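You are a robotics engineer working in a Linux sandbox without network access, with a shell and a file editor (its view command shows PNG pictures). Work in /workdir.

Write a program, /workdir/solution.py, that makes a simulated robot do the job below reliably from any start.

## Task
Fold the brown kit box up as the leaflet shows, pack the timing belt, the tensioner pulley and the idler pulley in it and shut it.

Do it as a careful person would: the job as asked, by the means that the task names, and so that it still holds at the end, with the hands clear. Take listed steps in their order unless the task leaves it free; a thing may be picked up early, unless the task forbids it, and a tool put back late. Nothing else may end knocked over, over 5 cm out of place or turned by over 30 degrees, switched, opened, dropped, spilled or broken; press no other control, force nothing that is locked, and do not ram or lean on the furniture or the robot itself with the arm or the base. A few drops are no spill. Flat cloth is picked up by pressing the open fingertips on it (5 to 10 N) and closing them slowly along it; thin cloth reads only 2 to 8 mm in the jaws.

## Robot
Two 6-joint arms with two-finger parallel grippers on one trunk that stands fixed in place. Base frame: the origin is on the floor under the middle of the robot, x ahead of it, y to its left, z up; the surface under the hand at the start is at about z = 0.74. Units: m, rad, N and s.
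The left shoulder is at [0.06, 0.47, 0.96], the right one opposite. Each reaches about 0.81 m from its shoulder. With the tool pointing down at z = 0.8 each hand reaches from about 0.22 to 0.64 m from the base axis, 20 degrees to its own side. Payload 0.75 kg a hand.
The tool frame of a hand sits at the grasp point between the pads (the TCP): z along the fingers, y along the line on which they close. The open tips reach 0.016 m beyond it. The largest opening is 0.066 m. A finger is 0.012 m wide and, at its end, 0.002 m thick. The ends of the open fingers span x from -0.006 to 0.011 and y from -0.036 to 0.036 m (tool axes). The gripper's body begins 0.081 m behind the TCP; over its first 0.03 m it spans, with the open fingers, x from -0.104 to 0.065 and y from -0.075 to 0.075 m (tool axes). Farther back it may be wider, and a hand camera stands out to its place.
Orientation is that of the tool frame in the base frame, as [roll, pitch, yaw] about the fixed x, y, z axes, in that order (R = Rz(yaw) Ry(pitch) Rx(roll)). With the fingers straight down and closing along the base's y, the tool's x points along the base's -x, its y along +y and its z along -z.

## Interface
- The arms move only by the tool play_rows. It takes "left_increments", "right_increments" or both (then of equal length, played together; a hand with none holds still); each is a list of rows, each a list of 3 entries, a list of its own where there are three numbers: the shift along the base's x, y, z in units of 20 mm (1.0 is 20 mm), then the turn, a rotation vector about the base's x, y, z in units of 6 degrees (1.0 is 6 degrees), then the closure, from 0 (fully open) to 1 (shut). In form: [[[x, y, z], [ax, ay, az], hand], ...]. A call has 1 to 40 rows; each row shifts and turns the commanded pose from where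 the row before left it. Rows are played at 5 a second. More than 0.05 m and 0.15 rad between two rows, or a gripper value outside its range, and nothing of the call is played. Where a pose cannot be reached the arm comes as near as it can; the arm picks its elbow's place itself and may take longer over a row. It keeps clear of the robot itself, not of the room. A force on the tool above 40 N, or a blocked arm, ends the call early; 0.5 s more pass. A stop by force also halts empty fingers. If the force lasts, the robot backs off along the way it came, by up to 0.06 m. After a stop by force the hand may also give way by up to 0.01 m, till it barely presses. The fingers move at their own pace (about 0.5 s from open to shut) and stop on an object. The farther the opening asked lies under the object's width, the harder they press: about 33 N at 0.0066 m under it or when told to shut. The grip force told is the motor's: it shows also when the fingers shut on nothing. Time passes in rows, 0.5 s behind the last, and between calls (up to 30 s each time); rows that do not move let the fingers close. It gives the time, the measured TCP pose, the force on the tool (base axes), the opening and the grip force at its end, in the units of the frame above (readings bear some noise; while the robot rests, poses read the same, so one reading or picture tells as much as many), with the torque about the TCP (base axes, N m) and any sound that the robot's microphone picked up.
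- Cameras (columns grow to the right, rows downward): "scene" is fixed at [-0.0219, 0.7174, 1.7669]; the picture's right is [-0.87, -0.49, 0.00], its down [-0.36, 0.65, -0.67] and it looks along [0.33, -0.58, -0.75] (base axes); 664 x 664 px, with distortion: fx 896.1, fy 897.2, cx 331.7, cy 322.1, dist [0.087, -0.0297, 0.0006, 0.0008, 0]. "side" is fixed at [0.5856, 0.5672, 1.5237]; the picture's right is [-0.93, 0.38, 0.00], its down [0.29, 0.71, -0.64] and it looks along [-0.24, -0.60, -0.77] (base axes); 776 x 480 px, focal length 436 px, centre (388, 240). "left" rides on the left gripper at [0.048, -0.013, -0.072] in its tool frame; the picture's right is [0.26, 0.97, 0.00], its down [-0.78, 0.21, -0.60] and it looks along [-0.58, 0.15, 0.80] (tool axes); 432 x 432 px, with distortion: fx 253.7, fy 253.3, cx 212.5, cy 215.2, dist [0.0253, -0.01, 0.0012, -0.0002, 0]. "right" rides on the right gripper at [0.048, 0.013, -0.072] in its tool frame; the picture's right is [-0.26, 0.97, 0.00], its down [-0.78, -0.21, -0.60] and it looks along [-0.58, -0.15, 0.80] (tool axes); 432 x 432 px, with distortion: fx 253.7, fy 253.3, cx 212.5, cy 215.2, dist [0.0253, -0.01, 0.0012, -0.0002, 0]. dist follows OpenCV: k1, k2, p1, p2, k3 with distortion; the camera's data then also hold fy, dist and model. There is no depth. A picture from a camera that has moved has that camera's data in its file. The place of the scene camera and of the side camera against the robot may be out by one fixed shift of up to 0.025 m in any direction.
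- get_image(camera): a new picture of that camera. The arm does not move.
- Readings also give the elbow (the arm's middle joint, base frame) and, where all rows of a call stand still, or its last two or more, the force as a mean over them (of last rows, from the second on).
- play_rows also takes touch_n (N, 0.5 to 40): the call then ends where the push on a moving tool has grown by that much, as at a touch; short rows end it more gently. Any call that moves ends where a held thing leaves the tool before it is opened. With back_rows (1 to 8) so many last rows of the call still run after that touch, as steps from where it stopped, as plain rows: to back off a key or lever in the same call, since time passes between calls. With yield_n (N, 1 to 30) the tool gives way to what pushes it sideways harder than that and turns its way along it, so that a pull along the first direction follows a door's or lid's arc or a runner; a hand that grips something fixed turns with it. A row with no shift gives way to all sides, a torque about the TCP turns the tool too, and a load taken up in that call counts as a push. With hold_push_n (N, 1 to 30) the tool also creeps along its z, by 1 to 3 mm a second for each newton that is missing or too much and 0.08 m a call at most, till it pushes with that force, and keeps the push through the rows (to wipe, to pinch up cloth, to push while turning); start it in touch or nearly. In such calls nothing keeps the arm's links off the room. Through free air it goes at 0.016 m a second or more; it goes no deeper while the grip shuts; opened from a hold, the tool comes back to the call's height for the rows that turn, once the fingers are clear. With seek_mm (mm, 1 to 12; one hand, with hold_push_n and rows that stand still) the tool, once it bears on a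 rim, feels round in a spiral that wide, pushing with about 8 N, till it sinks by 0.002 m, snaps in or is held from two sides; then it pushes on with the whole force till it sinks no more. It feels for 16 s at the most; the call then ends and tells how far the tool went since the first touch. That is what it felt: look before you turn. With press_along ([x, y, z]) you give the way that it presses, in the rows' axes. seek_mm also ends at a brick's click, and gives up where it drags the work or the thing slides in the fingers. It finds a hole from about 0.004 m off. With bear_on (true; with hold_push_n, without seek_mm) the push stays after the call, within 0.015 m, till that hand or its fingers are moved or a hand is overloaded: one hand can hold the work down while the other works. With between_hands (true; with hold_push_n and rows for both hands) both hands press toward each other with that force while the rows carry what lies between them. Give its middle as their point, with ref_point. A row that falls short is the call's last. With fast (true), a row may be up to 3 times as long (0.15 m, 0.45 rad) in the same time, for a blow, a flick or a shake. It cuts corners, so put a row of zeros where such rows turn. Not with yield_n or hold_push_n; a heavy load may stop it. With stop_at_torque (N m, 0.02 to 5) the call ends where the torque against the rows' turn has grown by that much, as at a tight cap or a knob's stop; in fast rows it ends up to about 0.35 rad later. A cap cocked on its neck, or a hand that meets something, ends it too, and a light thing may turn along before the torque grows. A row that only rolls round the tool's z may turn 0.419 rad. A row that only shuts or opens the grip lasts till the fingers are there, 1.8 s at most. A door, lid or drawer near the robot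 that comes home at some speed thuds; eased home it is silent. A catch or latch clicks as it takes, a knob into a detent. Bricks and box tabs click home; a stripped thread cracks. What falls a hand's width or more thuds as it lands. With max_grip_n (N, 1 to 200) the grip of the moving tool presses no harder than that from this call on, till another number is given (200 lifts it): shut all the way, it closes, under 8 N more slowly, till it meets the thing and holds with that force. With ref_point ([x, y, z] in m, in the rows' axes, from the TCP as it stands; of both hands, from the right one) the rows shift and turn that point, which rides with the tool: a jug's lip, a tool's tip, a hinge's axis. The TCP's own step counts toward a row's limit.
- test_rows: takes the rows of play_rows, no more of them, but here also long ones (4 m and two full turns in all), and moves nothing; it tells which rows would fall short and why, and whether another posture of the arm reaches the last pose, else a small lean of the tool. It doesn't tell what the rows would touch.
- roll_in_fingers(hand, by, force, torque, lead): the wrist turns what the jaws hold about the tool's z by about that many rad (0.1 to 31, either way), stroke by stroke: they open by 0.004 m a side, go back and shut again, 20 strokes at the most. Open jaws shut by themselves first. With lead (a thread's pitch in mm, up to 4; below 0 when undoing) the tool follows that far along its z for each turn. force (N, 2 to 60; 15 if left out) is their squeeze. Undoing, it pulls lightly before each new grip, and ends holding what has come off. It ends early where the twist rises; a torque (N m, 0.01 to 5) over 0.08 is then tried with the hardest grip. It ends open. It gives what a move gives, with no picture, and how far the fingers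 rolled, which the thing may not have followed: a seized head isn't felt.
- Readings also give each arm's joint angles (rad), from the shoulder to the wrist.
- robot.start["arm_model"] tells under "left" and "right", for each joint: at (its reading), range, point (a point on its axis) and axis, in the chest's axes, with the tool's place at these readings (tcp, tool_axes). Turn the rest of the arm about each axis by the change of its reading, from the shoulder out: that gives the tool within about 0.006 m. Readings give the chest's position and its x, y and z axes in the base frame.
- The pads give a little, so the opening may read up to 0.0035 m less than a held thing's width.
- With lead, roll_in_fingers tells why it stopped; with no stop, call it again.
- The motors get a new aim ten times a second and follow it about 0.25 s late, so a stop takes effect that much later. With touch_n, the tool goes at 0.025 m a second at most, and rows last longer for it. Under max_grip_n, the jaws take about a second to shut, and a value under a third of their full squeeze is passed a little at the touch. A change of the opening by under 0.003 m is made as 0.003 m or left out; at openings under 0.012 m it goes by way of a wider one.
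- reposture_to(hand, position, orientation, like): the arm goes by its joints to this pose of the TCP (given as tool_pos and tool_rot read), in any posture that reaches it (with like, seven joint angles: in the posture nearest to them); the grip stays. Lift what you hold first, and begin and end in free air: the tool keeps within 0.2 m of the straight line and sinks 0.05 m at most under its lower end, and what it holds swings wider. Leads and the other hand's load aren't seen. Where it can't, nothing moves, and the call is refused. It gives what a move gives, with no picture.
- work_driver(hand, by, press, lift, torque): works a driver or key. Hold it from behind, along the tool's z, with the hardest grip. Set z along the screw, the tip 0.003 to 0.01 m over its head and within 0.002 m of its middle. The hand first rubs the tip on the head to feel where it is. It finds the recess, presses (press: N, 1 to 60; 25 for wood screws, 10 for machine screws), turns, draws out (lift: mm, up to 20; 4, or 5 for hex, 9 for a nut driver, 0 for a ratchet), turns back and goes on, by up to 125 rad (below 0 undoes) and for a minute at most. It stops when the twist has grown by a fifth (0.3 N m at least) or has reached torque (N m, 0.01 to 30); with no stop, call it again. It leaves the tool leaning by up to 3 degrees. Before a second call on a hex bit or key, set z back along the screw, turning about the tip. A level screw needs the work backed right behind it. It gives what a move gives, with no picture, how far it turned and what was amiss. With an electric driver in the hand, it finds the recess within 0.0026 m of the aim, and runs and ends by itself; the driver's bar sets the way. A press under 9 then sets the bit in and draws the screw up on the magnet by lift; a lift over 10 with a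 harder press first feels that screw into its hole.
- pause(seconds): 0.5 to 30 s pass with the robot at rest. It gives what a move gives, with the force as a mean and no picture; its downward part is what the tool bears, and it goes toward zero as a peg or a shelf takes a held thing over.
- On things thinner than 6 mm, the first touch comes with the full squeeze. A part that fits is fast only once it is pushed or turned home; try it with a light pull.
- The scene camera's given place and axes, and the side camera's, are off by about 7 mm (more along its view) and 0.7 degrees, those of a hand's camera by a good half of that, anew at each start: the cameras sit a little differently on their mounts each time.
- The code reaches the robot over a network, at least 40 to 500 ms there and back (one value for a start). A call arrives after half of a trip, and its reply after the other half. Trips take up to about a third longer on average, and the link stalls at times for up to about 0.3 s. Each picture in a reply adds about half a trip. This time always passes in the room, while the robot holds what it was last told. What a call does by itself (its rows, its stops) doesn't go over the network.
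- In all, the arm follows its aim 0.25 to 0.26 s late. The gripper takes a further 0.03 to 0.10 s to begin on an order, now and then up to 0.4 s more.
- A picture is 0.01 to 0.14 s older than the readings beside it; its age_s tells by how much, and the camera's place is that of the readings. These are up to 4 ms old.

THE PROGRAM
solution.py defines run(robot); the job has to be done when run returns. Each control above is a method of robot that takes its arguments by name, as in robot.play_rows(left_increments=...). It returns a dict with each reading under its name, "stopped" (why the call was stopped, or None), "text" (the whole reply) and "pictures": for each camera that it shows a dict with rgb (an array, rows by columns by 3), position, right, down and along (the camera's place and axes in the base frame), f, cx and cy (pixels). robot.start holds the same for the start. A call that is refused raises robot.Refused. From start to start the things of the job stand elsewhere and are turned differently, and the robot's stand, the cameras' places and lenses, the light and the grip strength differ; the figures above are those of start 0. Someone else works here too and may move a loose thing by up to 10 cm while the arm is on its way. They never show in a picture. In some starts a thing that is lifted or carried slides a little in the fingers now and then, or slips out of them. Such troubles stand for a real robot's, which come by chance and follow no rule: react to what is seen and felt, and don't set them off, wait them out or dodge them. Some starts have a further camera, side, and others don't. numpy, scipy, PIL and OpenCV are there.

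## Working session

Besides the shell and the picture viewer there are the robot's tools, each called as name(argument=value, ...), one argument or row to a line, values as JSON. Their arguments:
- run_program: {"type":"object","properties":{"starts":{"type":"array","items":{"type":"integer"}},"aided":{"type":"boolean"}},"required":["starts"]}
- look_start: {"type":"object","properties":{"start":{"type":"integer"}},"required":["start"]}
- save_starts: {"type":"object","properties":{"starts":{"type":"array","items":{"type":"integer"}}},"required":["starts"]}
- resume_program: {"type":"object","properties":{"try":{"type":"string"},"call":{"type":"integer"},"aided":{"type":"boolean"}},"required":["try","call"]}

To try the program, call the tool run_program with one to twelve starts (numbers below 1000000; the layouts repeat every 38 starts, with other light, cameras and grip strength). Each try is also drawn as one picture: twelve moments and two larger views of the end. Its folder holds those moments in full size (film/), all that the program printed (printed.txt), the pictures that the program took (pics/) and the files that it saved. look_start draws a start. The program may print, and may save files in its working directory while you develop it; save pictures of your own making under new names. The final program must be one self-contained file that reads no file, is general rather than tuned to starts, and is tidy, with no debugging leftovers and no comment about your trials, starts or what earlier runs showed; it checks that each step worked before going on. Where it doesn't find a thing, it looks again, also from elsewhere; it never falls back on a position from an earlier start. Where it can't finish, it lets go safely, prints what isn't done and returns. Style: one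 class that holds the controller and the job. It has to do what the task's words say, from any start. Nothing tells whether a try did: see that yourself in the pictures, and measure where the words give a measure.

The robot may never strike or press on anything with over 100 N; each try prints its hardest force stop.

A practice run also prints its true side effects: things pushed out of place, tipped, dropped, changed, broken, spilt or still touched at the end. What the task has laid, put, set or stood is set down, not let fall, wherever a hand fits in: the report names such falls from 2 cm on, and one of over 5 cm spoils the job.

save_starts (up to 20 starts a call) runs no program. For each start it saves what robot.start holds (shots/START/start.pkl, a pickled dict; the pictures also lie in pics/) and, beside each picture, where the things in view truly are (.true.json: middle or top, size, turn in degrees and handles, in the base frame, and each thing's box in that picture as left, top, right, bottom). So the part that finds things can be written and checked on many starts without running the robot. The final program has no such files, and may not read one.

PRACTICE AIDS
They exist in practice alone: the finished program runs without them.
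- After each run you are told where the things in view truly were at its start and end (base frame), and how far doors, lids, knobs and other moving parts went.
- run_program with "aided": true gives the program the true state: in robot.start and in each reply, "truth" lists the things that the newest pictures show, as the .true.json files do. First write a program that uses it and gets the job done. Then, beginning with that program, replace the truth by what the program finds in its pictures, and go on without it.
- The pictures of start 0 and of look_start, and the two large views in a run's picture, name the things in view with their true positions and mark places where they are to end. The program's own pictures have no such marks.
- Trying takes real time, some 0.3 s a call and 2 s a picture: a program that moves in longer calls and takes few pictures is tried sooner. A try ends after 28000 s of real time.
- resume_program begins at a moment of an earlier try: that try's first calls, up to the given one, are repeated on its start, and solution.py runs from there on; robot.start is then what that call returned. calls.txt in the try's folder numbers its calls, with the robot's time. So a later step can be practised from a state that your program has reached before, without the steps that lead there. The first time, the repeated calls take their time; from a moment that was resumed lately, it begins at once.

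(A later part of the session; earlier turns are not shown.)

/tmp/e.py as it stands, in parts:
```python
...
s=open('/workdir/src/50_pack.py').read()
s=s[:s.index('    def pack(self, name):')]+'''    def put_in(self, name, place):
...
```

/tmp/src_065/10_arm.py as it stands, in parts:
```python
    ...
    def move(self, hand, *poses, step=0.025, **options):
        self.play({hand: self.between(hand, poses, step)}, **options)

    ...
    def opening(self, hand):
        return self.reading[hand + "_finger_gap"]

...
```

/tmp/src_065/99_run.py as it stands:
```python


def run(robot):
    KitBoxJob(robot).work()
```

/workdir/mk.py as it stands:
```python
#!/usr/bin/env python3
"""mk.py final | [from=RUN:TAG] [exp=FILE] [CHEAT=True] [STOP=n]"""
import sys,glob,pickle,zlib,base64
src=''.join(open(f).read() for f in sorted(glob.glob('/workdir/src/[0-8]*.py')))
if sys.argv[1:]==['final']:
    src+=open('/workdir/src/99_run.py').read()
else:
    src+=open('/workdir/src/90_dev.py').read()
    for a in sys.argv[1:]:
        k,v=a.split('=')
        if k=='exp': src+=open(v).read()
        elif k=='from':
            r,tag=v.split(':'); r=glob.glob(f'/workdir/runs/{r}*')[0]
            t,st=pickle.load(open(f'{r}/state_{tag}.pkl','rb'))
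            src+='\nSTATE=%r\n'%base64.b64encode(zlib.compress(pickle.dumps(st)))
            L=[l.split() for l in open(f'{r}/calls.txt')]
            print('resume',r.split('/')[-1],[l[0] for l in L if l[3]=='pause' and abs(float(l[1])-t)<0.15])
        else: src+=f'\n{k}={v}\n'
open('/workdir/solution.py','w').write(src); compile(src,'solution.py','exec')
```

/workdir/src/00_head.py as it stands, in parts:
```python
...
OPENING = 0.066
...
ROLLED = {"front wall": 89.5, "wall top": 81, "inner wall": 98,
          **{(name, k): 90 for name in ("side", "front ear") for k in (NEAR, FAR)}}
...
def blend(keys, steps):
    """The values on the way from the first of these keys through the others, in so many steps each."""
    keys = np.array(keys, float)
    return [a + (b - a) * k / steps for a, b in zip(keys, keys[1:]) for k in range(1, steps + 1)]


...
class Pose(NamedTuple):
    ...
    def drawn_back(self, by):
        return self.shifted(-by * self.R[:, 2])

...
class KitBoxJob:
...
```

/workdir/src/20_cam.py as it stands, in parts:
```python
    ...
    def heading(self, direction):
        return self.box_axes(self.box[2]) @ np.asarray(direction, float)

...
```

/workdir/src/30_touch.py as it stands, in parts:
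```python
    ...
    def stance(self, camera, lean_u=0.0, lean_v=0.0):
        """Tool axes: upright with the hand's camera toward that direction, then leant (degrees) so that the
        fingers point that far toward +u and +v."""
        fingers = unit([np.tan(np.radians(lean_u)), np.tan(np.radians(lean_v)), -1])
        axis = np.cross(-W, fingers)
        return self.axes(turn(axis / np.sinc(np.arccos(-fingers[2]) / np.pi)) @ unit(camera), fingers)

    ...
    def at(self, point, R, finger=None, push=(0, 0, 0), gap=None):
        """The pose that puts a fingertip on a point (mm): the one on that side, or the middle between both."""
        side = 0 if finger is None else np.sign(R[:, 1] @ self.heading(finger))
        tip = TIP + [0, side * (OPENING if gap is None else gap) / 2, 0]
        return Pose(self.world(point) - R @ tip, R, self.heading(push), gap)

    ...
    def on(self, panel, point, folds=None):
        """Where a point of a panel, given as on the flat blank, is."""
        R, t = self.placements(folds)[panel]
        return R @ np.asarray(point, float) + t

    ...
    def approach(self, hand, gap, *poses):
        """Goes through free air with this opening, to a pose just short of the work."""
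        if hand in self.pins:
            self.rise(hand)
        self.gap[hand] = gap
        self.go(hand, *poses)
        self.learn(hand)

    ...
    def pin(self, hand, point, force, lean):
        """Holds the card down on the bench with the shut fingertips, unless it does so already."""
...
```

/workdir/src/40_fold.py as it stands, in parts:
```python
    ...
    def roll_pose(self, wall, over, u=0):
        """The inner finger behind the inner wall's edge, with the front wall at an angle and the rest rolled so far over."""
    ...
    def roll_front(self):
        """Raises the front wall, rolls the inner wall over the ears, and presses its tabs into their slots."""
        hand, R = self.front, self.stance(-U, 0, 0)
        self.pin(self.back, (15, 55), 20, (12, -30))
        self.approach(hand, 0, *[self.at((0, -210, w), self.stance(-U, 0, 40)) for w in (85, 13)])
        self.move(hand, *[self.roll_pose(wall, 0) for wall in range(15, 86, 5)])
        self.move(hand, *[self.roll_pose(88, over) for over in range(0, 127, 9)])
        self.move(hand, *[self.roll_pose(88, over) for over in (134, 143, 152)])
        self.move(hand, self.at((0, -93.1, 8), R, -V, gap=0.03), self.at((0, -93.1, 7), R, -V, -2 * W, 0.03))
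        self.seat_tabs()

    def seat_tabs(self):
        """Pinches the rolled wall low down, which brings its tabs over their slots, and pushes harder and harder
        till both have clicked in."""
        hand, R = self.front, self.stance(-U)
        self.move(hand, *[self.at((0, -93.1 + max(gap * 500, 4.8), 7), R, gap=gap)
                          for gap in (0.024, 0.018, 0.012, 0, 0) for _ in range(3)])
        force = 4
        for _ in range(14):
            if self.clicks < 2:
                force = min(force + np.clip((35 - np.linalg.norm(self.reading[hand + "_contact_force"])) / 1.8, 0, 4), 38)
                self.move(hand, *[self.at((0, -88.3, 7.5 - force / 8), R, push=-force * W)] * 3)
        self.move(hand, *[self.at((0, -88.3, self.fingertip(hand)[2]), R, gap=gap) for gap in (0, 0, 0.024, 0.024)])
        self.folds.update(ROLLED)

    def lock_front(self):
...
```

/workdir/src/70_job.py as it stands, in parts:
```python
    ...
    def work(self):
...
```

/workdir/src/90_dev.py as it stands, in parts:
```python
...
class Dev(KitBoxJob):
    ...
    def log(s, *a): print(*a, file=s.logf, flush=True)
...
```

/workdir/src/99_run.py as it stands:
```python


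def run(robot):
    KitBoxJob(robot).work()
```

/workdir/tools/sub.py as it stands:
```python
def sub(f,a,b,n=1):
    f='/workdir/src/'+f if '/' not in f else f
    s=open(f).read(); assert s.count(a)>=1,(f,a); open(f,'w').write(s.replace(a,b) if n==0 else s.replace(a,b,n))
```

```bash
cd /workdir && cp -r src /tmp/src_068 && cat tools/sub.py && python3 - <<'E'
import sys; sys.path.insert(0,'tools')
from sub import sub
sub('src/40_fold.py','''        hand, R = self.front, self.stance(-U, 0, 0)
        self.pin(self.back, (15, 55), 20, (12, -30))
        self.approach(hand, 0, *[self.at((0, -210, w), self.stance(-U, 0, 40)) for w in (85, 13)])
        self.move(hand, *[self.roll_pose(wall, 0) for wall in range(15, 86, 5)])
        self.move(hand, *[self.roll_pose(88, over) for over in range(0, 127, 9)])
''','''        hand, R, leant = self.front, self.stance(-U), self.stance(-U, 0, 40)
        creased = self.folds["wall top"] + self.folds["inner wall"] > 60
        self.pin(self.back, (15, 55), 20, (12, -30))
        if creased:
            start = self.at((0, -152, 4), leant, -V)
            self.approach(hand, OPENING, start.drawn_back(0.11), start.drawn_back(0.05))
            self.move(hand, start, *[self.at(self.on("front wall", (0, -116.6, 0), {"front wall": wall}), leant, -V)
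                                     for wall in range(15, 88, 6)], step=0.012)
        else:
            self.approach(hand, 0, *[self.at((0, -210, w), leant) for w in (85, 13)])
            self.move(hand, *[self.roll_pose(wall, 0) for wall in range(15, 86, 5)])
        self.move(hand, *[self.roll_pose(88, over) for over in range(99 if creased else 0, 127, 9)])
''')
sub('src/40_fold.py','''        """Pinches the rolled wall low down, which brings its tabs over their slots, and pushes harder and harder
        till both have clicked in."""
        hand, R = self.front, self.stance(-U)
        self.move(hand, *[self.at((0, -93.1 + max(gap * 500, 4.8), 7), R, gap=gap)
                          for gap in (0.024, 0.018, 0.012, 0, 0) for _ in range(3)])
        force = 4
        for _ in range(14):
            if self.clicks < 2:
''','''        """Pinches the rolled wall low down, which brings its tabs over their slots, and pushes harder and harder
        till both have clicked in.  Tabs that jam on the floor on their way come free when the tool rocks."""
        hand, R = self.front, self.stance(-U)
        self.move(hand, *[self.at((0, -93.1 + max(gap * 500, 4.8), 7), R, gap=gap)
                          for gap in (0.024, 0.018, 0.012, 0, 0) for _ in range(3)])
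        for lean in (8, 11, 14, 14):
            if self.opening(hand) > 0.011:
                self.move(hand, *[self.at((0, -88.3, 7), self.stance(-U, 0, a)) for a in blend([0, lean, lean, 0, 0], 3)])
        force, pinched = 4, self.opening(hand) <= 0.011
        for _ in range(14):
            if pinched and self.clicks < 2:
''')
sub('src/40_fold.py','''for gap in (0, 0, 0.024, 0.024)])
        self.folds.update(ROLLED)
''','''for gap in (0, 0, 0.024, 0.024)])
        self.folds.update(ROLLED if pinched else {"front wall": 50, "wall top": 56, "inner wall": 54})
''')
E
./mk.py from=068_start555:16 STOP=16
```

```text
def sub(f,a,b,n=1):
    f='/workdir/src/'+f if '/' not in f else f
    s=open(f).read(); assert s.count(a)>=1,(f,a); open(f,'w').write(s.replace(a,b) if n==0 else s.replace(a,b,n))
resume 068_start555 ['314']
```

resume_program(
  try="068_start555",
  call=314,
  aided=true,
)

```text
start 555: the program ran to its end; ended at 660 s after 19 calls; force stops 0; side effects: kit box is still touched; picture: runs/069_start555/film.png
truly, at the start (base frame, m): brown kit box middle [0.462, -0.088, 0.741], turned 5.0 degrees; timing belt middle [0.468, 0.365, 0.751], turned -163.0 degrees; brown kit box inside top [0.462, -0.086, 0.743], turned 5.0 degrees; tensioner pulley middle [0.52, -0.33, 0.751], turned -45.0 degrees; idler pulley middle [0.64, -0.289, 0.751], turned -43.0 degrees; brown kit box left back ear middle [0.333, 0.017, 0.741], turned to 0.0 degrees (shut 90.0, open 0.0); brown kit box left lid wing middle [0.333, 0.132, 0.741], turned to 0.0 degrees (shut 90.0, open 0.0); brown kit box back wall middle [0.453, 0.028, 0.741], turned to -0.0 degrees (shut 90.0, open 0.0); brown kit box left front ear middle [0.352, -0.215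, 0.741], turned to -0.0 degrees (shut 90.0, open 0.0); brown kit box lid middle [0.444, 0.138, 0.741], turned to 0.0 degrees (shut 90.0, open 0.0); brown kit box left side middle [0.342, -0.098, 0.741], turned to 0.0 degrees (shut 90.0, open 0.0); brown kit box wall top middle [0.474, -0.231, 0.741], turned to -0.0 degrees (shut 90.0, open 0.0); brown kit box front wall middle [0.472, -0.203, 0.741], turned to -0.0 degrees (shut 90.0, open 0.0); brown kit box inner wall middle [0.476, -0.257, 0.741], turned to 0.0 degrees (shut 90.0, open 0.0); brown kit box lid flap middle [0.435, 0.243, 0.741], turned to 0.0 degrees (shut 90.0, open 0.0); brown kit box right back ear middle [0.573, 0.037, 0.741], turned to 0.0 degrees (shut 90.0, open 0.0)
truly, at the end (base frame, m): brown kit box middle [0.426, -0.082, 0.741], turned -1.0 degrees; timing belt middle [0.468, 0.365, 0.751], turned -163.0 degrees; brown kit box inside top [0.426, -0.08, 0.743], turned -1.0 degrees; tensioner pulley middle [0.526, -0.419, 0.751], turned -62.0 degrees; idler pulley middle [0.428, -0.415, 0.751], turned -43.0 degrees; brown kit box back wall middle [0.428, 0.034, 0.741], turned to 0.0 degrees (shut 90.0, open 0.0); brown kit box right back ear middle [0.497, 0.006, 0.765], turned to 89.2 degrees (shut 90.0, open 0.0); brown kit box left back ear middle [0.358, 0.01, 0.765], turned to 85.8 degrees (shut 90.0, open 0.0); brown kit box right side middle [0.522, -0.083, 0.766], turned to 90.3 degrees (shut 90.0, open 0.0); brown kit box left side middle [0.33, -0.08, 0.766], turned to 90.2 degrees (shut 90.0, open 0.0); brown kit box inner wall middle [0.425, -0.166, 0.767], turned to 98.8 degrees (shut 90.0, open 0.0); brown kit box wall top middle [0.425, -0.17, 0.79], turned to 80.2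 degrees (shut 90.0, open 0.0); brown kit box front wall middle [0.425, -0.173, 0.766], turned to 89.5 degrees (shut 90.0, open 0.0); brown kit box lid middle [0.43, 0.145, 0.741], turned to -0.0 degrees (shut 90.0, open 0.0); brown kit box right lid wing middle [0.54, 0.146, 0.742], turned to 0.1 degrees (shut 90.0, open 0.0); brown kit box left lid wing middle [0.319, 0.15, 0.742], turned to 0.0 degrees (shut 90.0, open 0.0)
truly, parts that move: brown kit box left back ear turns from 90 (shut) to 0 (open) degrees: 0 at the start, -74.6 to 146.4 on the way, 85.8 at the end; brown kit box left lid wing turns from 90 (shut) to 0 (open) degrees: 0 at the start, 0 to 0.1 on the way, 0 at the end; brown kit box back wall turns from 90 (shut) to 0 (open) degrees: -0 at the start, -0.5 to 0.4 on the way, 0 at the end; brown kit box left front ear turns from 90 (shut) to 0 (open) degrees: -0 at the start, -74.7 to 140.7 on the way, 89.6 at the end; brown kit box lid turns from 90 (shut) to 0 (open) degrees: 0 at the start, -0.1 to 0 on the way, -0 at the end; brown kit box left side turns from 90 (shut) to 0 (open) degrees: 0 at the start, 0 to 159.6 on the way, 90.2 at the end; brown kit box wall top turns from 90 (shut) to 0 (open) degrees: -0 at the start, -0 to 98.3 on the way, 80.2 at the end; brown kit box front wall turns from 90 (shut) to 0 (open) degrees: -0 at the start, -0 to 90.6 on the way, 89.5 at the end
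steps 16
```

```bash
cd /workdir && cat > tools/lf.sh <<'E'
#!/bin/bash
sed -n '/ lock_front/,$p' runs/$1/log.txt | sed -E 's/ (sN|sF|feN|feF|beN|beF)[0-9]+//g' | tr -s ' ' | cut -c1-150 | head -${2:-60}
E
chmod +x tools/lf.sh; tools/lf.sh 069_start555
```

```text
16 lock_front t=621
 .pin:779 B[14.2 53.4 14. ] e[-0.8 -1.6 0.1] F[-4 5 3] g0.0 | box [-1 -1] -1 fw19
 .pin:780 B[14.4 54.4 3.8] e[-0.6 -0.6 -1.1] F[-3 1 19] g0.0 | box [-1 -1] -1 fw19
 .roll_front:1019 F[ -0.8 -210.3 13.8] e[-0.8 -0.3 0.8] F[-4 -1 2] g0.0 | box [-1 -1] -1 fw19
 .roll_front:1020 F[ 1.4 -120.6 74.1] e[ 1.3 -0.1 1.5] F[-5 -4 2] g47.0 | box [-1 -1] -1 fw81 wt7 iw6
 .roll_front:1021 F[ 2.2 -75.7 23.1] e[ 2.1 -3.1 2.1] F[-6 -5 9] g41.4 | box [ 0 -1] -1 fw91 wt98 iw21
 >> stopped in row 3 (right hand): the held thing left the tool; the commanded pose is now the measured one
 .roll_front:1022 F[ 1.3 -78.9 10.7] e[ 1.4 -0.7 -0.7] F[-4 -3 4] g29.7 | box [-2 1] -1 fw90 wt97 iw53
 .roll_front:1023 F[ 1.5 -78.5 7.9] e[ 1.5 -0.4 0.9] F[-4 -2 5] g30.0 | box [-2 1] -1 fw90 wt98 iw54
 .seat_tabs:1030 F[ -0.1 -83.9 7.8] e[-0. 4.3 0.8] F[ 2 7 -3] g18.3 | box [-3 1] -1 fw89 wt81 iw86
 >> heard: click, click
 .seat_tabs:1034 F[ -0.1 -88.6 7.7] e[-0. -0.2 0.7] F[-6 -5 5] g8.5 | box [-4 1] -1 fw90 wt80 iw100
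 .seat_tabs:1040 F[ 0.4 -88.9 7.7] e[ 0.4 -0.5 -0. ] F[-1 -1 -2] g23.5 | box [-4 1] -1 fw90 wt80 iw99
 seen [-2 2 0] fw90 wt79 iw112(99)(90)(90) [-1 -1
```

```bash
cd /workdir && cat > exp/reroll.py <<'E'

def experiment(s):
    real = s.seat_tabs; n = [0]
    def fake():
        n[0] += 1
        if n[0] > 2: return real()
        R = s.stance(-U)
        s.move(s.front, *[s.at((0, -93.1 + gap * 500, 7), R, gap=gap) for gap in (0.024, 0.02, 0.02, 0.024, 0.024)])
        s.folds.update({"front wall": 50, "wall top": 56, "inner wall": 54})
    s.seat_tabs = fake
    s.work()
E
./mk.py from=068_start555:16 STOP=16 exp=exp/reroll.py
```

```text
resume 068_start555 ['314']
```

resume_program(
  try="068_start555",
  call=314,
  aided=true,
)

```text
start 555: the program crashed; ended at 621 s after 1 calls; force stops 0; side effects: none; picture: runs/070_start555/film.png
truly, at the start (base frame, m): brown kit box middle [0.462, -0.088, 0.741], turned 5.0 degrees; timing belt middle [0.468, 0.365, 0.751], turned -163.0 degrees; brown kit box inside top [0.462, -0.086, 0.743], turned 5.0 degrees; tensioner pulley middle [0.52, -0.33, 0.751], turned -45.0 degrees; idler pulley middle [0.64, -0.289, 0.751], turned -43.0 degrees; brown kit box left back ear middle [0.333, 0.017, 0.741], turned to 0.0 degrees (shut 90.0, open 0.0); brown kit box left lid wing middle [0.333, 0.132, 0.741], turned to 0.0 degrees (shut 90.0, open 0.0); brown kit box back wall middle [0.453, 0.028, 0.741], turned to -0.0 degrees (shut 90.0, open 0.0); brown kit box left front ear middle [0.352, -0.215, 0.741], turned to -0.0 degrees (shut 90.0, open 0.0); brown kit box lid middle [0.444, 0.138, 0.741], turned to 0.0 degrees (shut 90.0, open 0.0); brown kit box left side middle [0.342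, -0.098, 0.741], turned to 0.0 degrees (shut 90.0, open 0.0); brown kit box wall top middle [0.474, -0.231, 0.741], turned to -0.0 degrees (shut 90.0, open 0.0); brown kit box front wall middle [0.472, -0.203, 0.741], turned to -0.0 degrees (shut 90.0, open 0.0); brown kit box inner wall middle [0.476, -0.257, 0.741], turned to 0.0 degrees (shut 90.0, open 0.0); brown kit box lid flap middle [0.435, 0.243, 0.741], turned to 0.0 degrees (shut 90.0, open 0.0); brown kit box right back ear middle [0.573, 0.037, 0.741], turned to 0.0 degrees (shut 90.0, open 0.0)
truly, at the end (base frame, m): brown kit box middle [0.428, -0.084, 0.742], turned -1.0 degrees; timing belt middle [0.468, 0.365, 0.751], turned -163.0 degrees; brown kit box inside top [0.428, -0.082, 0.743], turned -1.0 degrees; tensioner pulley middle [0.526, -0.419, 0.751], turned -62.0 degrees; idler pulley middle [0.428, -0.415, 0.751], turned -43.0 degrees; brown kit box inner wall middle [0.425, -0.25, 0.768], turned to 0.8 degrees (shut 90.0, open 0.0); brown kit box wall top middle [0.426, -0.224, 0.759], turned to 0.7 degrees (shut 90.0, open 0.0); brown kit box left back ear middle [0.36, 0.007, 0.765], turned to 85.9 degrees (shut 90.0, open 0.0); brown kit box left front ear middle [0.359, -0.175, 0.766], turned to 82.7 degrees (shut 90.0, open 0.0); brown kit box front wall middle [0.426, -0.199, 0.749], turned to 19.3 degrees (shut 90.0, open 0.0); brown kit box back wall middle [0.43, 0.032, 0.742], turned to 0.0 degrees (shut 90.0, open 0.0); brown kit box right back ear middle [0.506, 0.003, 0.772], turned to 89.3 degrees (shut 90.0, open 0.0); brown kit box right front ear middle [0.502, -0.178, 0.772], turned to 81.1 degrees (shut 90.0, open 0.0); brown kit box lid middle [0.432, 0.142, 0.742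], turned to -0.0 degrees (shut 90.0, open 0.0); brown kit box left lid wing middle [0.321, 0.147, 0.742], turned to 0.0 degrees (shut 90.0, open 0.0); brown kit box left side middle [0.332, -0.083, 0.766], turned to 90.0 degrees (shut 90.0, open 0.0)
truly, parts that move: brown kit box left back ear turns from 90 (shut) to 0 (open) degrees: 0 at the start, 0 to 85.9 on the way, 85.9 at the end; brown kit box left lid wing turns from 90 (shut) to 0 (open) degrees: 0 at the start, 0 to 0 on the way, 0 at the end; brown kit box back wall turns from 90 (shut) to 0 (open) degrees: -0 at the start, -0 to -0 on the way, 0 at the end; brown kit box left front ear turns from 90 (shut) to 0 (open) degrees: -0 at the start, -0 to 82.7 on the way, 82.7 at the end; brown kit box lid turns from 90 (shut) to 0 (open) degrees: 0 at the start, 0 to 0 on the way, -0 at the end; brown kit box left side turns from 90 (shut) to 0 (open) degrees: 0 at the start, 0 to 90 on the way, 90 at the end; brown kit box wall top turns from 90 (shut) to 0 (open) degrees: -0 at the start, -0 to 0.7 on the way, 0.7 at the end; brown kit box front wall turns from 90 (shut) to 0 (open) degrees: -0 at the start, -0 to 19.3 on the way, 19.3 at the end
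Traceback (most recent call last):
  File "solution.py", line 1615, in run
    try: experiment(s) if 'experiment' in globals() else s.work()
         ~~~~~~~~~~^^^
  File "solution.py", line 1633, in experiment
    s.work()
    ~~~~~~^^
  File "solution.py", line 1509, in work
    stage()
    ~~~~~^^
  File "solution.py", line 1480, in fold_tray
    self.achieve("lock the front wall", lambda: self.clicks >= 2, self.lock_front,
    ~~~~~~~~~~~~^^^^^^^^^^^^^^^^^^^^^^^^^^^^^^^^^^^^^^^^^^^^^^^^^^^^^^^^^^^^^^^^^^
  File "solution.py", line 1578, in achieve
    s.count -= 1; s.mark(s.count + 1); s.count += 1; s.stepname = step.__name__
                  ~~~~~~^^^^^^^^^^^^^
  File "solution.py", line 1552, in mark
    pickle.dump((s.reading['t'], s.state()), open(f'state_{tag}.pkl', 'wb'))
    ~~~~~~~~~~~^^^^^^^^^^^^^^^^^^^^^^^^^^^^^^^^^^^^^^^^^^^^^^^^^^^^^^^^^^^^^
AttributeError: Can't get local object 'experiment.<locals>.fake'
```

```bash
cd /workdir && tools/lf.sh 070_start555
```

```text
(no output)
```

```bash
cd /workdir && cat > exp/reroll.py <<'E'

def experiment(s):
    real = KitBoxJob.seat_tabs; n = [0]
    def fake(s):
        n[0] += 1
        if n[0] > 2: return real(s)
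        R = s.stance(-U)
        s.move(s.front, *[s.at((0, -93.1 + gap * 500, 7), R, gap=gap) for gap in (0.024, 0.02, 0.02, 0.024, 0.024)])
        s.folds.update({"front wall": 50, "wall top": 56, "inner wall": 54})
    KitBoxJob.seat_tabs = fake
    s.work()
E
./mk.py from=068_start555:16 STOP=16 exp=exp/reroll.py
```

```text
resume 068_start555 ['314']
```

resume_program(
  try="068_start555",
  call=314,
  aided=true,
)

```text
start 555: the program ran to its end; ended at 715 s after 48 calls; force stops 0; side effects: kit box is still touched; picture: runs/071_start555/film.png
truly, at the start (base frame, m): brown kit box middle [0.462, -0.088, 0.741], turned 5.0 degrees; timing belt middle [0.468, 0.365, 0.751], turned -163.0 degrees; brown kit box inside top [0.462, -0.086, 0.743], turned 5.0 degrees; tensioner pulley middle [0.52, -0.33, 0.751], turned -45.0 degrees; idler pulley middle [0.64, -0.289, 0.751], turned -43.0 degrees; brown kit box left back ear middle [0.333, 0.017, 0.741], turned to 0.0 degrees (shut 90.0, open 0.0); brown kit box left lid wing middle [0.333, 0.132, 0.741], turned to 0.0 degrees (shut 90.0, open 0.0); brown kit box back wall middle [0.453, 0.028, 0.741], turned to -0.0 degrees (shut 90.0, open 0.0); brown kit box left front ear middle [0.352, -0.215, 0.741], turned to -0.0 degrees (shut 90.0, open 0.0); brown kit box lid middle [0.444, 0.138, 0.741], turned to 0.0 degrees (shut 90.0, open 0.0); brown kit box left side middle [0.342, -0.098, 0.741], turned to 0.0 degrees (shut 90.0, open 0.0); brown kit box wall top middle [0.474, -0.231, 0.741], turned to -0.0 degrees (shut 90.0, open 0.0); brown kit box front wall middle [0.472, -0.203, 0.741], turned to -0.0 degrees (shut 90.0, open 0.0); brown kit box inner wall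 middle [0.476, -0.257, 0.741], turned to 0.0 degrees (shut 90.0, open 0.0); brown kit box lid flap middle [0.435, 0.243, 0.741], turned to 0.0 degrees (shut 90.0, open 0.0); brown kit box right back ear middle [0.573, 0.037, 0.741], turned to 0.0 degrees (shut 90.0, open 0.0)
truly, at the end (base frame, m): brown kit box middle [0.422, -0.083, 0.741], turned -2.0 degrees; timing belt middle [0.468, 0.365, 0.751], turned -163.0 degrees; brown kit box inside top [0.422, -0.082, 0.743], turned -2.0 degrees; tensioner pulley middle [0.526, -0.419, 0.751], turned -62.0 degrees; idler pulley middle [0.428, -0.415, 0.751], turned -43.0 degrees; brown kit box back wall middle [0.426, 0.032, 0.742], turned to 1.6 degrees (shut 90.0, open 0.0); brown kit box right back ear middle [0.495, 0.003, 0.766], turned to 88.9 degrees (shut 90.0, open 0.0); brown kit box left back ear middle [0.356, 0.009, 0.765], turned to 85.5 degrees (shut 90.0, open 0.0); brown kit box right side middle [0.519, -0.086, 0.766], turned to 88.7 degrees (shut 90.0, open 0.0); brown kit box left side middle [0.326, -0.08, 0.766], turned to 90.7 degrees (shut 90.0, open 0.0); brown kit box inner wall middle [0.42, -0.168, 0.767], turned to 98.4 degrees (shut 90.0, open 0.0); brown kit box wall top middle [0.42, -0.172, 0.79], turned to 80.6 degrees (shut 90.0, open 0.0); brown kit box front wall middle [0.419, -0.175, 0.766], turned to 89.5 degrees (shut 90.0, open 0.0); brown kit box right front ear middle [0.487, -0.174, 0.766], turned to 89.6 degrees (shut 90.0, open 0.0); brown kit box lid middle [0.429, 0.143, 0.743], turned to -1.4 degrees (shut 90.0, open 0.0); brown kit box left front ear middle [0.353, -0.17, 0.765], turned to 89.6 degrees (shut 90.0, open 0.0)
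truly, parts that move: brown kit box left back ear turns from 90 (shut) to 0 (open) degrees: 0 at the start, 0 to 85.9 on the way, 85.5 at the end; brown kit box left lid wing turns from 90 (shut) to 0 (open) degrees: 0 at the start, 0 to 0 on the way, 0 at the end; brown kit box back wall turns from 90 (shut) to 0 (open) degrees: -0 at the start, -0 to 20.9 on the way, 1.6 at the end; brown kit box left front ear turns from 90 (shut) to 0 (open) degrees: -0 at the start, -0 to 91.1 on the way, 89.6 at the end; brown kit box lid turns from 90 (shut) to 0 (open) degrees: 0 at the start, -1.4 to 0 on the way, -1.4 at the end; brown kit box left side turns from 90 (shut) to 0 (open) degrees: 0 at the start, 0 to 90.7 on the way, 90.7 at the end; brown kit box wall top turns from 90 (shut) to 0 (open) degrees: -0 at the start, -0 to 98.4 on the way, 80.6 at the end; brown kit box front wall turns from 90 (shut) to 0 (open) degrees: -0 at the start, -0 to 90.6 on the way, 89.5 at the end
steps 16
```

```bash
cd /workdir && tools/lf.sh 071_start555
```

```text
16 lock_front t=621
 .pin:779 B[14.2 53.4 14. ] e[-0.8 -1.6 0.1] F[-4 5 3] g0.0 | box [-1 -1] -1 fw19
 .pin:780 B[13.8 54.2 3.8] e[-1.1 -0.8 -1.1] F[-3 0 18] g0.0 | box [-1 -1] -1 fw19
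 .roll_front:1019 F[ -0.8 -210.3 13.8] e[-0.8 -0.3 0.8] F[-5 0 3] g0.0 | box [-1 -1] -1 fw19
 .roll_front:1020 F[ 1.5 -120.9 74.2] e[ 1.4 -0.5 1.5] F[-4 -4 2] g46.9 | box [-1 -1] -1 fw81 wt7 iw6
 .roll_front:1021 F[ 1.8 -75.5 23.4] e[ 1.7 -2.9 2.4] F[-6 -4 9] g41.6 | box [-1 -1] -1 fw91 wt98 iw20
 .roll_front:1022 F[ 3.2 -79.7 13.5] e[ 2.9 -1.5 2.2] F[-4 -6 7] g30.4 | box [ 0 -1] -1 fw90 wt98 iw48
 .roll_front:1023 F[ 3.8 -79.8 10.4] e[ 3.6 -1.8 3.4] F[-5 -6 8] g30.7 | box [ 0 -1] -1 fw90 wt98 iw51
 .fake:1630 F[ 3.9 -82.7 9.7] e[ 3.7 -1.7 2.7] F[-4 -5 6] g24.9 | box [ 0 -1] -1 fw90 wt97 iw59
 >> stopped in row 4 (right hand): the held thing left the tool; the commanded pose is now the measured one
 seen [-1 0 0] fw51 wt14(55) iw73(29)(86) [-1 1
 .roll_front:1015 F[ -3.7 -157.1 63.4] e[-3.6 1.8 -0.1] F[-4 -1 2] g65.6 | box [-2 1] -0 fw51 wt55 iw29
 .roll_front:1016 F[ 1.5 -75.8 45.1] e[ 1.6 -6.6 -2.4] F[-7 -5 1] g66.0 | box [-2 2] -0 fw71 wt55 iw29
 .roll_front:1021 F[ 2.9 -78.6 27.8] e[ 2.8 -5.9 6.8] F[-8 -9 14] g45.6 | box [-1 3] -0 fw67 wt45 iw76
 .roll_front:1022 F[ 2.9 -77.7 21.5] e[ 2.7 0.3 10.1] F[-7 -5 13] g42.1 | box [-1 3] -0 fw76 wt30 iw94
 .roll_front:1023 F[ 3.3 -77.5 20.2] e[ 3.1 0.4 13.2] F[-10 -8 18] g41.9 | box [-1 3] -0 fw77 wt30 iw95
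 .fake:1630 F[ 3.4 -77.1 19.7] e[ 3.1 3.8 12.8] F[-7 -6 15] g41.8 | box [-1 4] -0 fw77 wt31 iw94
 seen [-7 -2 -1] fw50 wt17(44) iw75(52) [-1 1
 .roll_front:1015 F[ -3.1 -158. 62.2] e[-3. 0.9 -1.3] F[-4 -1 2] g66.0 | box [-1 1] -1 fw51 wt44 iw52
 .roll_front:1016 F[ 1.4 -75.8 44.7] e[ 1.4 -6.6 -2.8] F[-5 -5 1] g66.0 | box [-1 1] -1 fw72 wt54 iw51
 .roll_front:1021 F[ -0.8 -75. 20.7] e[-0.7 -2.2 -0.3] F[-4 -3 3] g43.5 | box [-1 1] -1 fw82 wt62 iw69
 >> stopped in row 3 (right hand): the held thing left the tool; the commanded pose is now the measured one
 .roll_front:1022 F[ 2.1 -79.9 8. ] e[ 2.1 -1.5 -3.4] F[-4 -7 5] g28.3 | box [1 2] -1 fw88 wt80 iw76
 .roll_front:1023 F[ 3.4 -80.2 4.4] e[ 3.3 -2. -2.6] F[-5 -6 4] g28.5 | box [1 2] -1 fw88 wt80 iw76
 >> stopped in row 3 (right hand): the held thing left the tool; the commanded pose is now the measured one
 .seat_tabs:1030 F[ 3.6 -88.4 3.2] e[ 3.7 -0. -3.8] F[ 6 6 -1] g8.4 | box [1 2] -1 fw90 wt71 iw109 bw2
 .seat_tabs:1039 F[ 3.7 -88.4 3.5] e[ 3.7 -0.2 -3. ] F[-1 1 6] g8.4 | box [1 2] -1 fw90 wt71 iw109 bw2
 .seat_tabs:1039 F[ 3.7 -88.4 3.6] e[ 3.7 -0.2 -2.4] F[0 0 9] g8.4 | box [1 2] -1 fw90 wt71 iw109 bw2
 .seat_tabs:1039 F[ 3.7 -88.5 3.7] e[ 3.7 -0.3 -1.8] F[ 0 1 16] g8.4 | box [1 2] -1 fw90 wt72 iw109 bw2
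 .seat_tabs:1039 F[ 3.7 -88.5 3.6] e[ 3.7 -0.3 -1.4] F[ 0 1 23] g8.4 | box [1 2] -1 fw90 wt74 iw107 bw2
 .seat_tabs:1039 F[ 3.9 -88.6 3.1] e[ 3.9 -0.4 -1.4] F[-1 -1 27] g8.4 | box [1 2] -1 fw90 wt79 iw101 bw2
 >> heard: click, click
 .seat_tabs:1039 F[ 4.1 -88.8 2.6] e[ 4.1 -0.6 -1.4] F[-1 0 32] g8.4 | box [1 2] -1 fw90 wt81 iw100 bw2
 .seat_tabs:1040 F[ 3.1 -90.2 0. ] e[ 3.2 -1.9 -2.6] F[-4 -1 4] g24.8 | box [1 2] -1 fw90 wt81 iw98 bw2
 seen [2 2 0] fw90 wt80 iw110(98)(90) [-1 0
```

```bash
cd /workdir && python3 - <<'E'
import sys; sys.path.insert(0,'tools')
from sub import sub
sub('src/40_fold.py','''        creased = self.folds["wall top"] + self.folds["inner wall"] > 60
        self.pin(self.back, (15, 55), 20, (12, -30))
        if creased:
            start = self.at((0, -152, 4), leant, -V)
            self.approach(hand, OPENING, start.drawn_back(0.11), start.drawn_back(0.05))
            self.move(hand, start, *[self.at(self.on("front wall", (0, -116.6, 0), {"front wall": wall}), leant, -V)
                                     for wall in range(15, 88, 6)], step=0.012)
        else:
            self.approach(hand, 0, *[self.at((0, -210, w), leant) for w in (85, 13)])
            self.move(hand, *[self.roll_pose(wall, 0) for wall in range(15, 86, 5)])
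        self.move(hand, *[self.roll_pose(88, over) for over in range(99 if creased else 0, 127, 9)])
''','''        self.pin(self.back, (15, 55), 20, (12, -30))
        if self.folds["wall top"] + self.folds["inner wall"] < 50:
            self.approach(hand, 0, *[self.at((0, -210, w), leant) for w in (85, 13)])
            self.move(hand, *[self.roll_pose(wall, 0) for wall in range(15, 86, 5)])
            self.move(hand, *[self.roll_pose(88, over) for over in range(0, 127, 9)])
        else:
            # Creases that are soft already don't carry the front wall up, so the outer finger has to.
            start = self.at((0, -152, 4), leant, -V)
            self.approach(hand, OPENING, start.drawn_back(0.11), start.drawn_back(0.05))
            self.move(hand, start, *[self.at(self.on("front wall", (0, -127, 0), {"front wall": wall}), leant, -V, wall / 13 * V)
                                     for wall in range(15, 94, 6)], step=0.012)
            self.move(hand, self.roll_pose(88, 126)._replace(push=self.heading(6 * V - 4 * W)), step=0.004)
''')
E
./mk.py from=068_start555:16 STOP=16 exp=exp/reroll.py
```

```text
resume 068_start555 ['314']
```

resume_program(
  try="068_start555",
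  call=314,
  aided=true,
)

```text
start 555: the program ran to its end; ended at 717 s after 45 calls; force stops 0; side effects: kit box is still touched; picture: runs/072_start555/film.png
truly, at the start (base frame, m): brown kit box middle [0.462, -0.088, 0.741], turned 5.0 degrees; timing belt middle [0.468, 0.365, 0.751], turned -163.0 degrees; brown kit box inside top [0.462, -0.086, 0.743], turned 5.0 degrees; tensioner pulley middle [0.52, -0.33, 0.751], turned -45.0 degrees; idler pulley middle [0.64, -0.289, 0.751], turned -43.0 degrees; brown kit box left back ear middle [0.333, 0.017, 0.741], turned to 0.0 degrees (shut 90.0, open 0.0); brown kit box left lid wing middle [0.333, 0.132, 0.741], turned to 0.0 degrees (shut 90.0, open 0.0); brown kit box back wall middle [0.453, 0.028, 0.741], turned to -0.0 degrees (shut 90.0, open 0.0); brown kit box left front ear middle [0.352, -0.215, 0.741], turned to -0.0 degrees (shut 90.0, open 0.0); brown kit box lid middle [0.444, 0.138, 0.741], turned to 0.0 degrees (shut 90.0, open 0.0); brown kit box left side middle [0.342, -0.098, 0.741], turned to 0.0 degrees (shut 90.0, open 0.0); brown kit box wall top middle [0.474, -0.231, 0.741], turned to -0.0 degrees (shut 90.0, open 0.0); brown kit box front wall middle [0.472, -0.203, 0.741], turned to -0.0 degrees (shut 90.0, open 0.0); brown kit box inner wall middle [0.476, -0.257, 0.741], turned to 0.0 degrees (shut 90.0, open 0.0); brown kit box lid flap middle [0.435, 0.243, 0.741], turned to 0.0 degrees (shut 90.0, open 0.0); brown kit box right back ear middle [0.573, 0.037, 0.741], turned to 0.0 degrees (shut 90.0, open 0.0)
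truly, at the end (base frame, m): brown kit box middle [0.426, -0.084, 0.741], turned -3.0 degrees; timing belt middle [0.468, 0.365, 0.751], turned -163.0 degrees; brown kit box inside top [0.426, -0.082, 0.743], turned -3.0 degrees; tensioner pulley middle [0.526, -0.419, 0.751], turned -62.0 degrees; idler pulley middle [0.428, -0.415, 0.751], turned -43.0 degrees; brown kit box back wall middle [0.431, 0.031, 0.743], turned to 2.5 degrees (shut 90.0, open 0.0); brown kit box right back ear middle [0.5, 0.001, 0.766], turned to 88.8 degrees (shut 90.0, open 0.0); brown kit box left back ear middle [0.361, 0.009, 0.765], turned to 85.4 degrees (shut 90.0, open 0.0); brown kit box right side middle [0.523, -0.089, 0.766], turned to 89.2 degrees (shut 90.0, open 0.0); brown kit box left side middle [0.33, -0.08, 0.766], turned to 90.0 degrees (shut 90.0, open 0.0); brown kit box inner wall middle [0.422, -0.169, 0.767], turned to 99.2 degrees (shut 90.0, open 0.0); brown kit box wall top middle [0.422, -0.173, 0.79], turned to 79.8 degrees (shut 90.0, open 0.0); brown kit box front wall middle [0.422, -0.176, 0.766], turned to 89.5 degrees (shut 90.0, open 0.0); brown kit box right front ear middle [0.489, -0.176, 0.766], turned to 89.6 degrees (shut 90.0, open 0.0); brown kit box lid middle [0.437, 0.142, 0.744], turned to -2.0 degrees (shut 90.0, open 0.0); brown kit box left front ear middle [0.355, -0.169, 0.766], turned to 89.6 degrees (shut 90.0, open 0.0)
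truly, parts that move: brown kit box left back ear turns from 90 (shut) to 0 (open) degrees: 0 at the start, 0 to 85.9 on the way, 85.4 at the end; brown kit box left lid wing turns from 90 (shut) to 0 (open) degrees: 0 at the start, 0 to 0 on the way, 0 at the end; brown kit box back wall turns from 90 (shut) to 0 (open) degrees: -0 at the start, -0 to 22.2 on the way, 2.5 at the end; brown kit box left front ear turns from 90 (shut) to 0 (open) degrees: -0 at the start, -0 to 91.5 on the way, 89.6 at the end; brown kit box lid turns from 90 (shut) to 0 (open) degrees: 0 at the start, -2.2 to 0 on the way, -2 at the end; brown kit box left side turns from 90 (shut) to 0 (open) degrees: 0 at the start, 0 to 90.3 on the way, 90 at the end; brown kit box wall top turns from 90 (shut) to 0 (open) degrees: -0 at the start, -0 to 98.3 on the way, 79.8 at the end; brown kit box front wall turns from 90 (shut) to 0 (open) degrees: -0 at the start, -0 to 90.6 on the way, 89.5 at the end
steps 16
```

```bash
cd /workdir && tools/lf.sh $(ls runs | tail -1) | tail -n +8
```

```text
 .roll_front:1023 F[ 3.1 -79.9 12.5] e[ 3. -1.6 1.1] F[-5 -6 8] g28.1 | box [-2 0] -1 fw90 wt98 iw52
 .roll_front:1024 F[ 2.9 -79.4 8.5] e[ 2.8 -1.4 1.5] F[-4 -5 7] g29.1 | box [-2 0] -1 fw90 wt98 iw54
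 .fake:1631 F[ 2.8 -81.6 8.1] e[ 2.8 -0.6 1.1] F[-6 -4 5] g23.4 | box [-2 1] -1 fw89 wt96 iw63
 seen [-11 -2 -2] fw49 wt15(56) iw74(33) [-1 -1
 .roll_front:1019 F[ -3.6 -159. 62.9] e[-3.6 -0.1 -0.5] F[-4 -2 2] g66.0 | box [-1 -1] -0 fw51 wt56 iw33 bw2
 .roll_front:1020 F[ -0.7 -68.6 57.1] e[-0.7 -2.6 -1. ] F[ -9 -10 0] g66.0 | box [0 0] -0 fw90 wt54 iw33 bw2
 .roll_front:1022 F[ 3.9 -71.9 25. ] e[3.7 0.8 4. ] F[-3 -5 5] g43.8 | box [2 3] -0 fw88 wt76 iw44 bw2
 .roll_front:1023 F[ 1.1 -77.7 15. ] e[1. 0.5 3.7] F[-3 -3 4] g29.8 | box [2 3] -0 fw88 wt93 iw55 bw2
 .roll_front:1024 F[ 1.4 -77.6 12. ] e[1.3 0.3 5. ] F[-4 -3 5] g30.0 | box [2 3] -0 fw88 wt95 iw56 bw2
 .fake:1631 F[ 1.5 -79.6 11.6] e[1.4 1.5 4.6] F[-3 -4 3] g25.3 | box [2 3] -0 fw89 wt96 iw60 bw2
 >> stopped in row 4 (right hand): the held thing left the tool; the commanded pose is now the measured one
 seen [4 2 0] fw49 wt17(56) iw73(34) [-1 -1
 .roll_front:1019 F[ -2.9 -157.9 65. ] e[-2.9 1. 1.6] F[-4 -2 2] g66.0 | box [ 0 -1] -1 fw52 wt56 iw33 bw2 lid-2
 .roll_front:1020 F[ -2.7 -70.2 55.1] e[-2.6 -4.2 -3.1] F[ -9 -11 2] g66.0 | box [ 1 -1] -1 fw90 wt54 iw33 bw2 lid-2
 .roll_front:1022 F[ 3.2 -76.7 21.3] e[ 3.1 -3.9 0.4] F[-3 -4 4] g37.4 | box [3 1] 0 fw90 wt81 iw48 bw2 lid-2
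 .roll_front:1023 F[ 1.8 -82.9 11.7] e[ 1.8 -4.5 0.3] F[1 0 3] g24.3 | box [3 1] 0 fw88 wt95 iw62 bw2 lid-2
 .roll_front:1024 F[ 1.5 -80.2 8.9] e[ 1.4 -2.2 1.9] F[-5 -5 5] g30.1 | box [3 1] 0 fw88 wt96 iw56 bw2 lid-2
 .seat_tabs:1031 F[ 1.5 -85.1 8.7] e[1.3 3. 1.7] F[ 5 7 -4] g19.2 | box [4 0] 0 fw89 wt84 iw81 bw2 lid-2
 .seat_tabs:1035 F[ 1.5 -89.6 8.7] e[ 1.3 -1.3 1.7] F[-4 -4 3] g9.5 | box [4 0] -1 fw90 wt70 iw109 bw2 lid-2
 .seat_tabs:1040 F[ 1.6 -89.7 8.9] e[ 1.5 -1.4 2.4] F[-5 -6 12] g9.3 | box [4 0] -1 fw90 wt70 iw109 bw2 lid-2
 .seat_tabs:1040 F[ 1.9 -90.6 8.7] e[ 1.7 -2.3 2.8] F[-2 -4 14] g8.7 | box [4 0] -1 fw90 wt71 iw109 bw2 lid-2
 >> heard: click, click
 .seat_tabs:1040 F[ 1.8 -90.5 7.8] e[ 1.7 -2.2 2.3] F[-1 -4 20] g8.6 | box [4 0] -1 fw90 wt80 iw100 bw2 lid-2
 .seat_tabs:1041 F[ -0.9 -88.8 8.1] e[-1. -0.4 0.4] F[-1 -1 -2] g23.6 | box [4 0] -1 fw90 wt80 iw99 bw2 lid-2
 seen [5 0 0] fw89 wt82 iw109(99)(90)(90) [-1 -1
```

```bash
cd /workdir && python3 - <<'E'
import sys; sys.path.insert(0,'tools')
from sub import sub
sub('src/40_fold.py','''R, gap=gap) for gap in (0, 0, 0.024, 0.024)])
        self.folds.update(ROLLED if''','''R, gap=gap) for gap in (0, 0, 0.024, 0.024)],
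                  *[self.at((0, -88.3, w), R, gap=OPENING) for w in (12, 18, 24)])
        self.folds.update(ROLLED if''')
E
./mk.py
```

```text
(no output)
```

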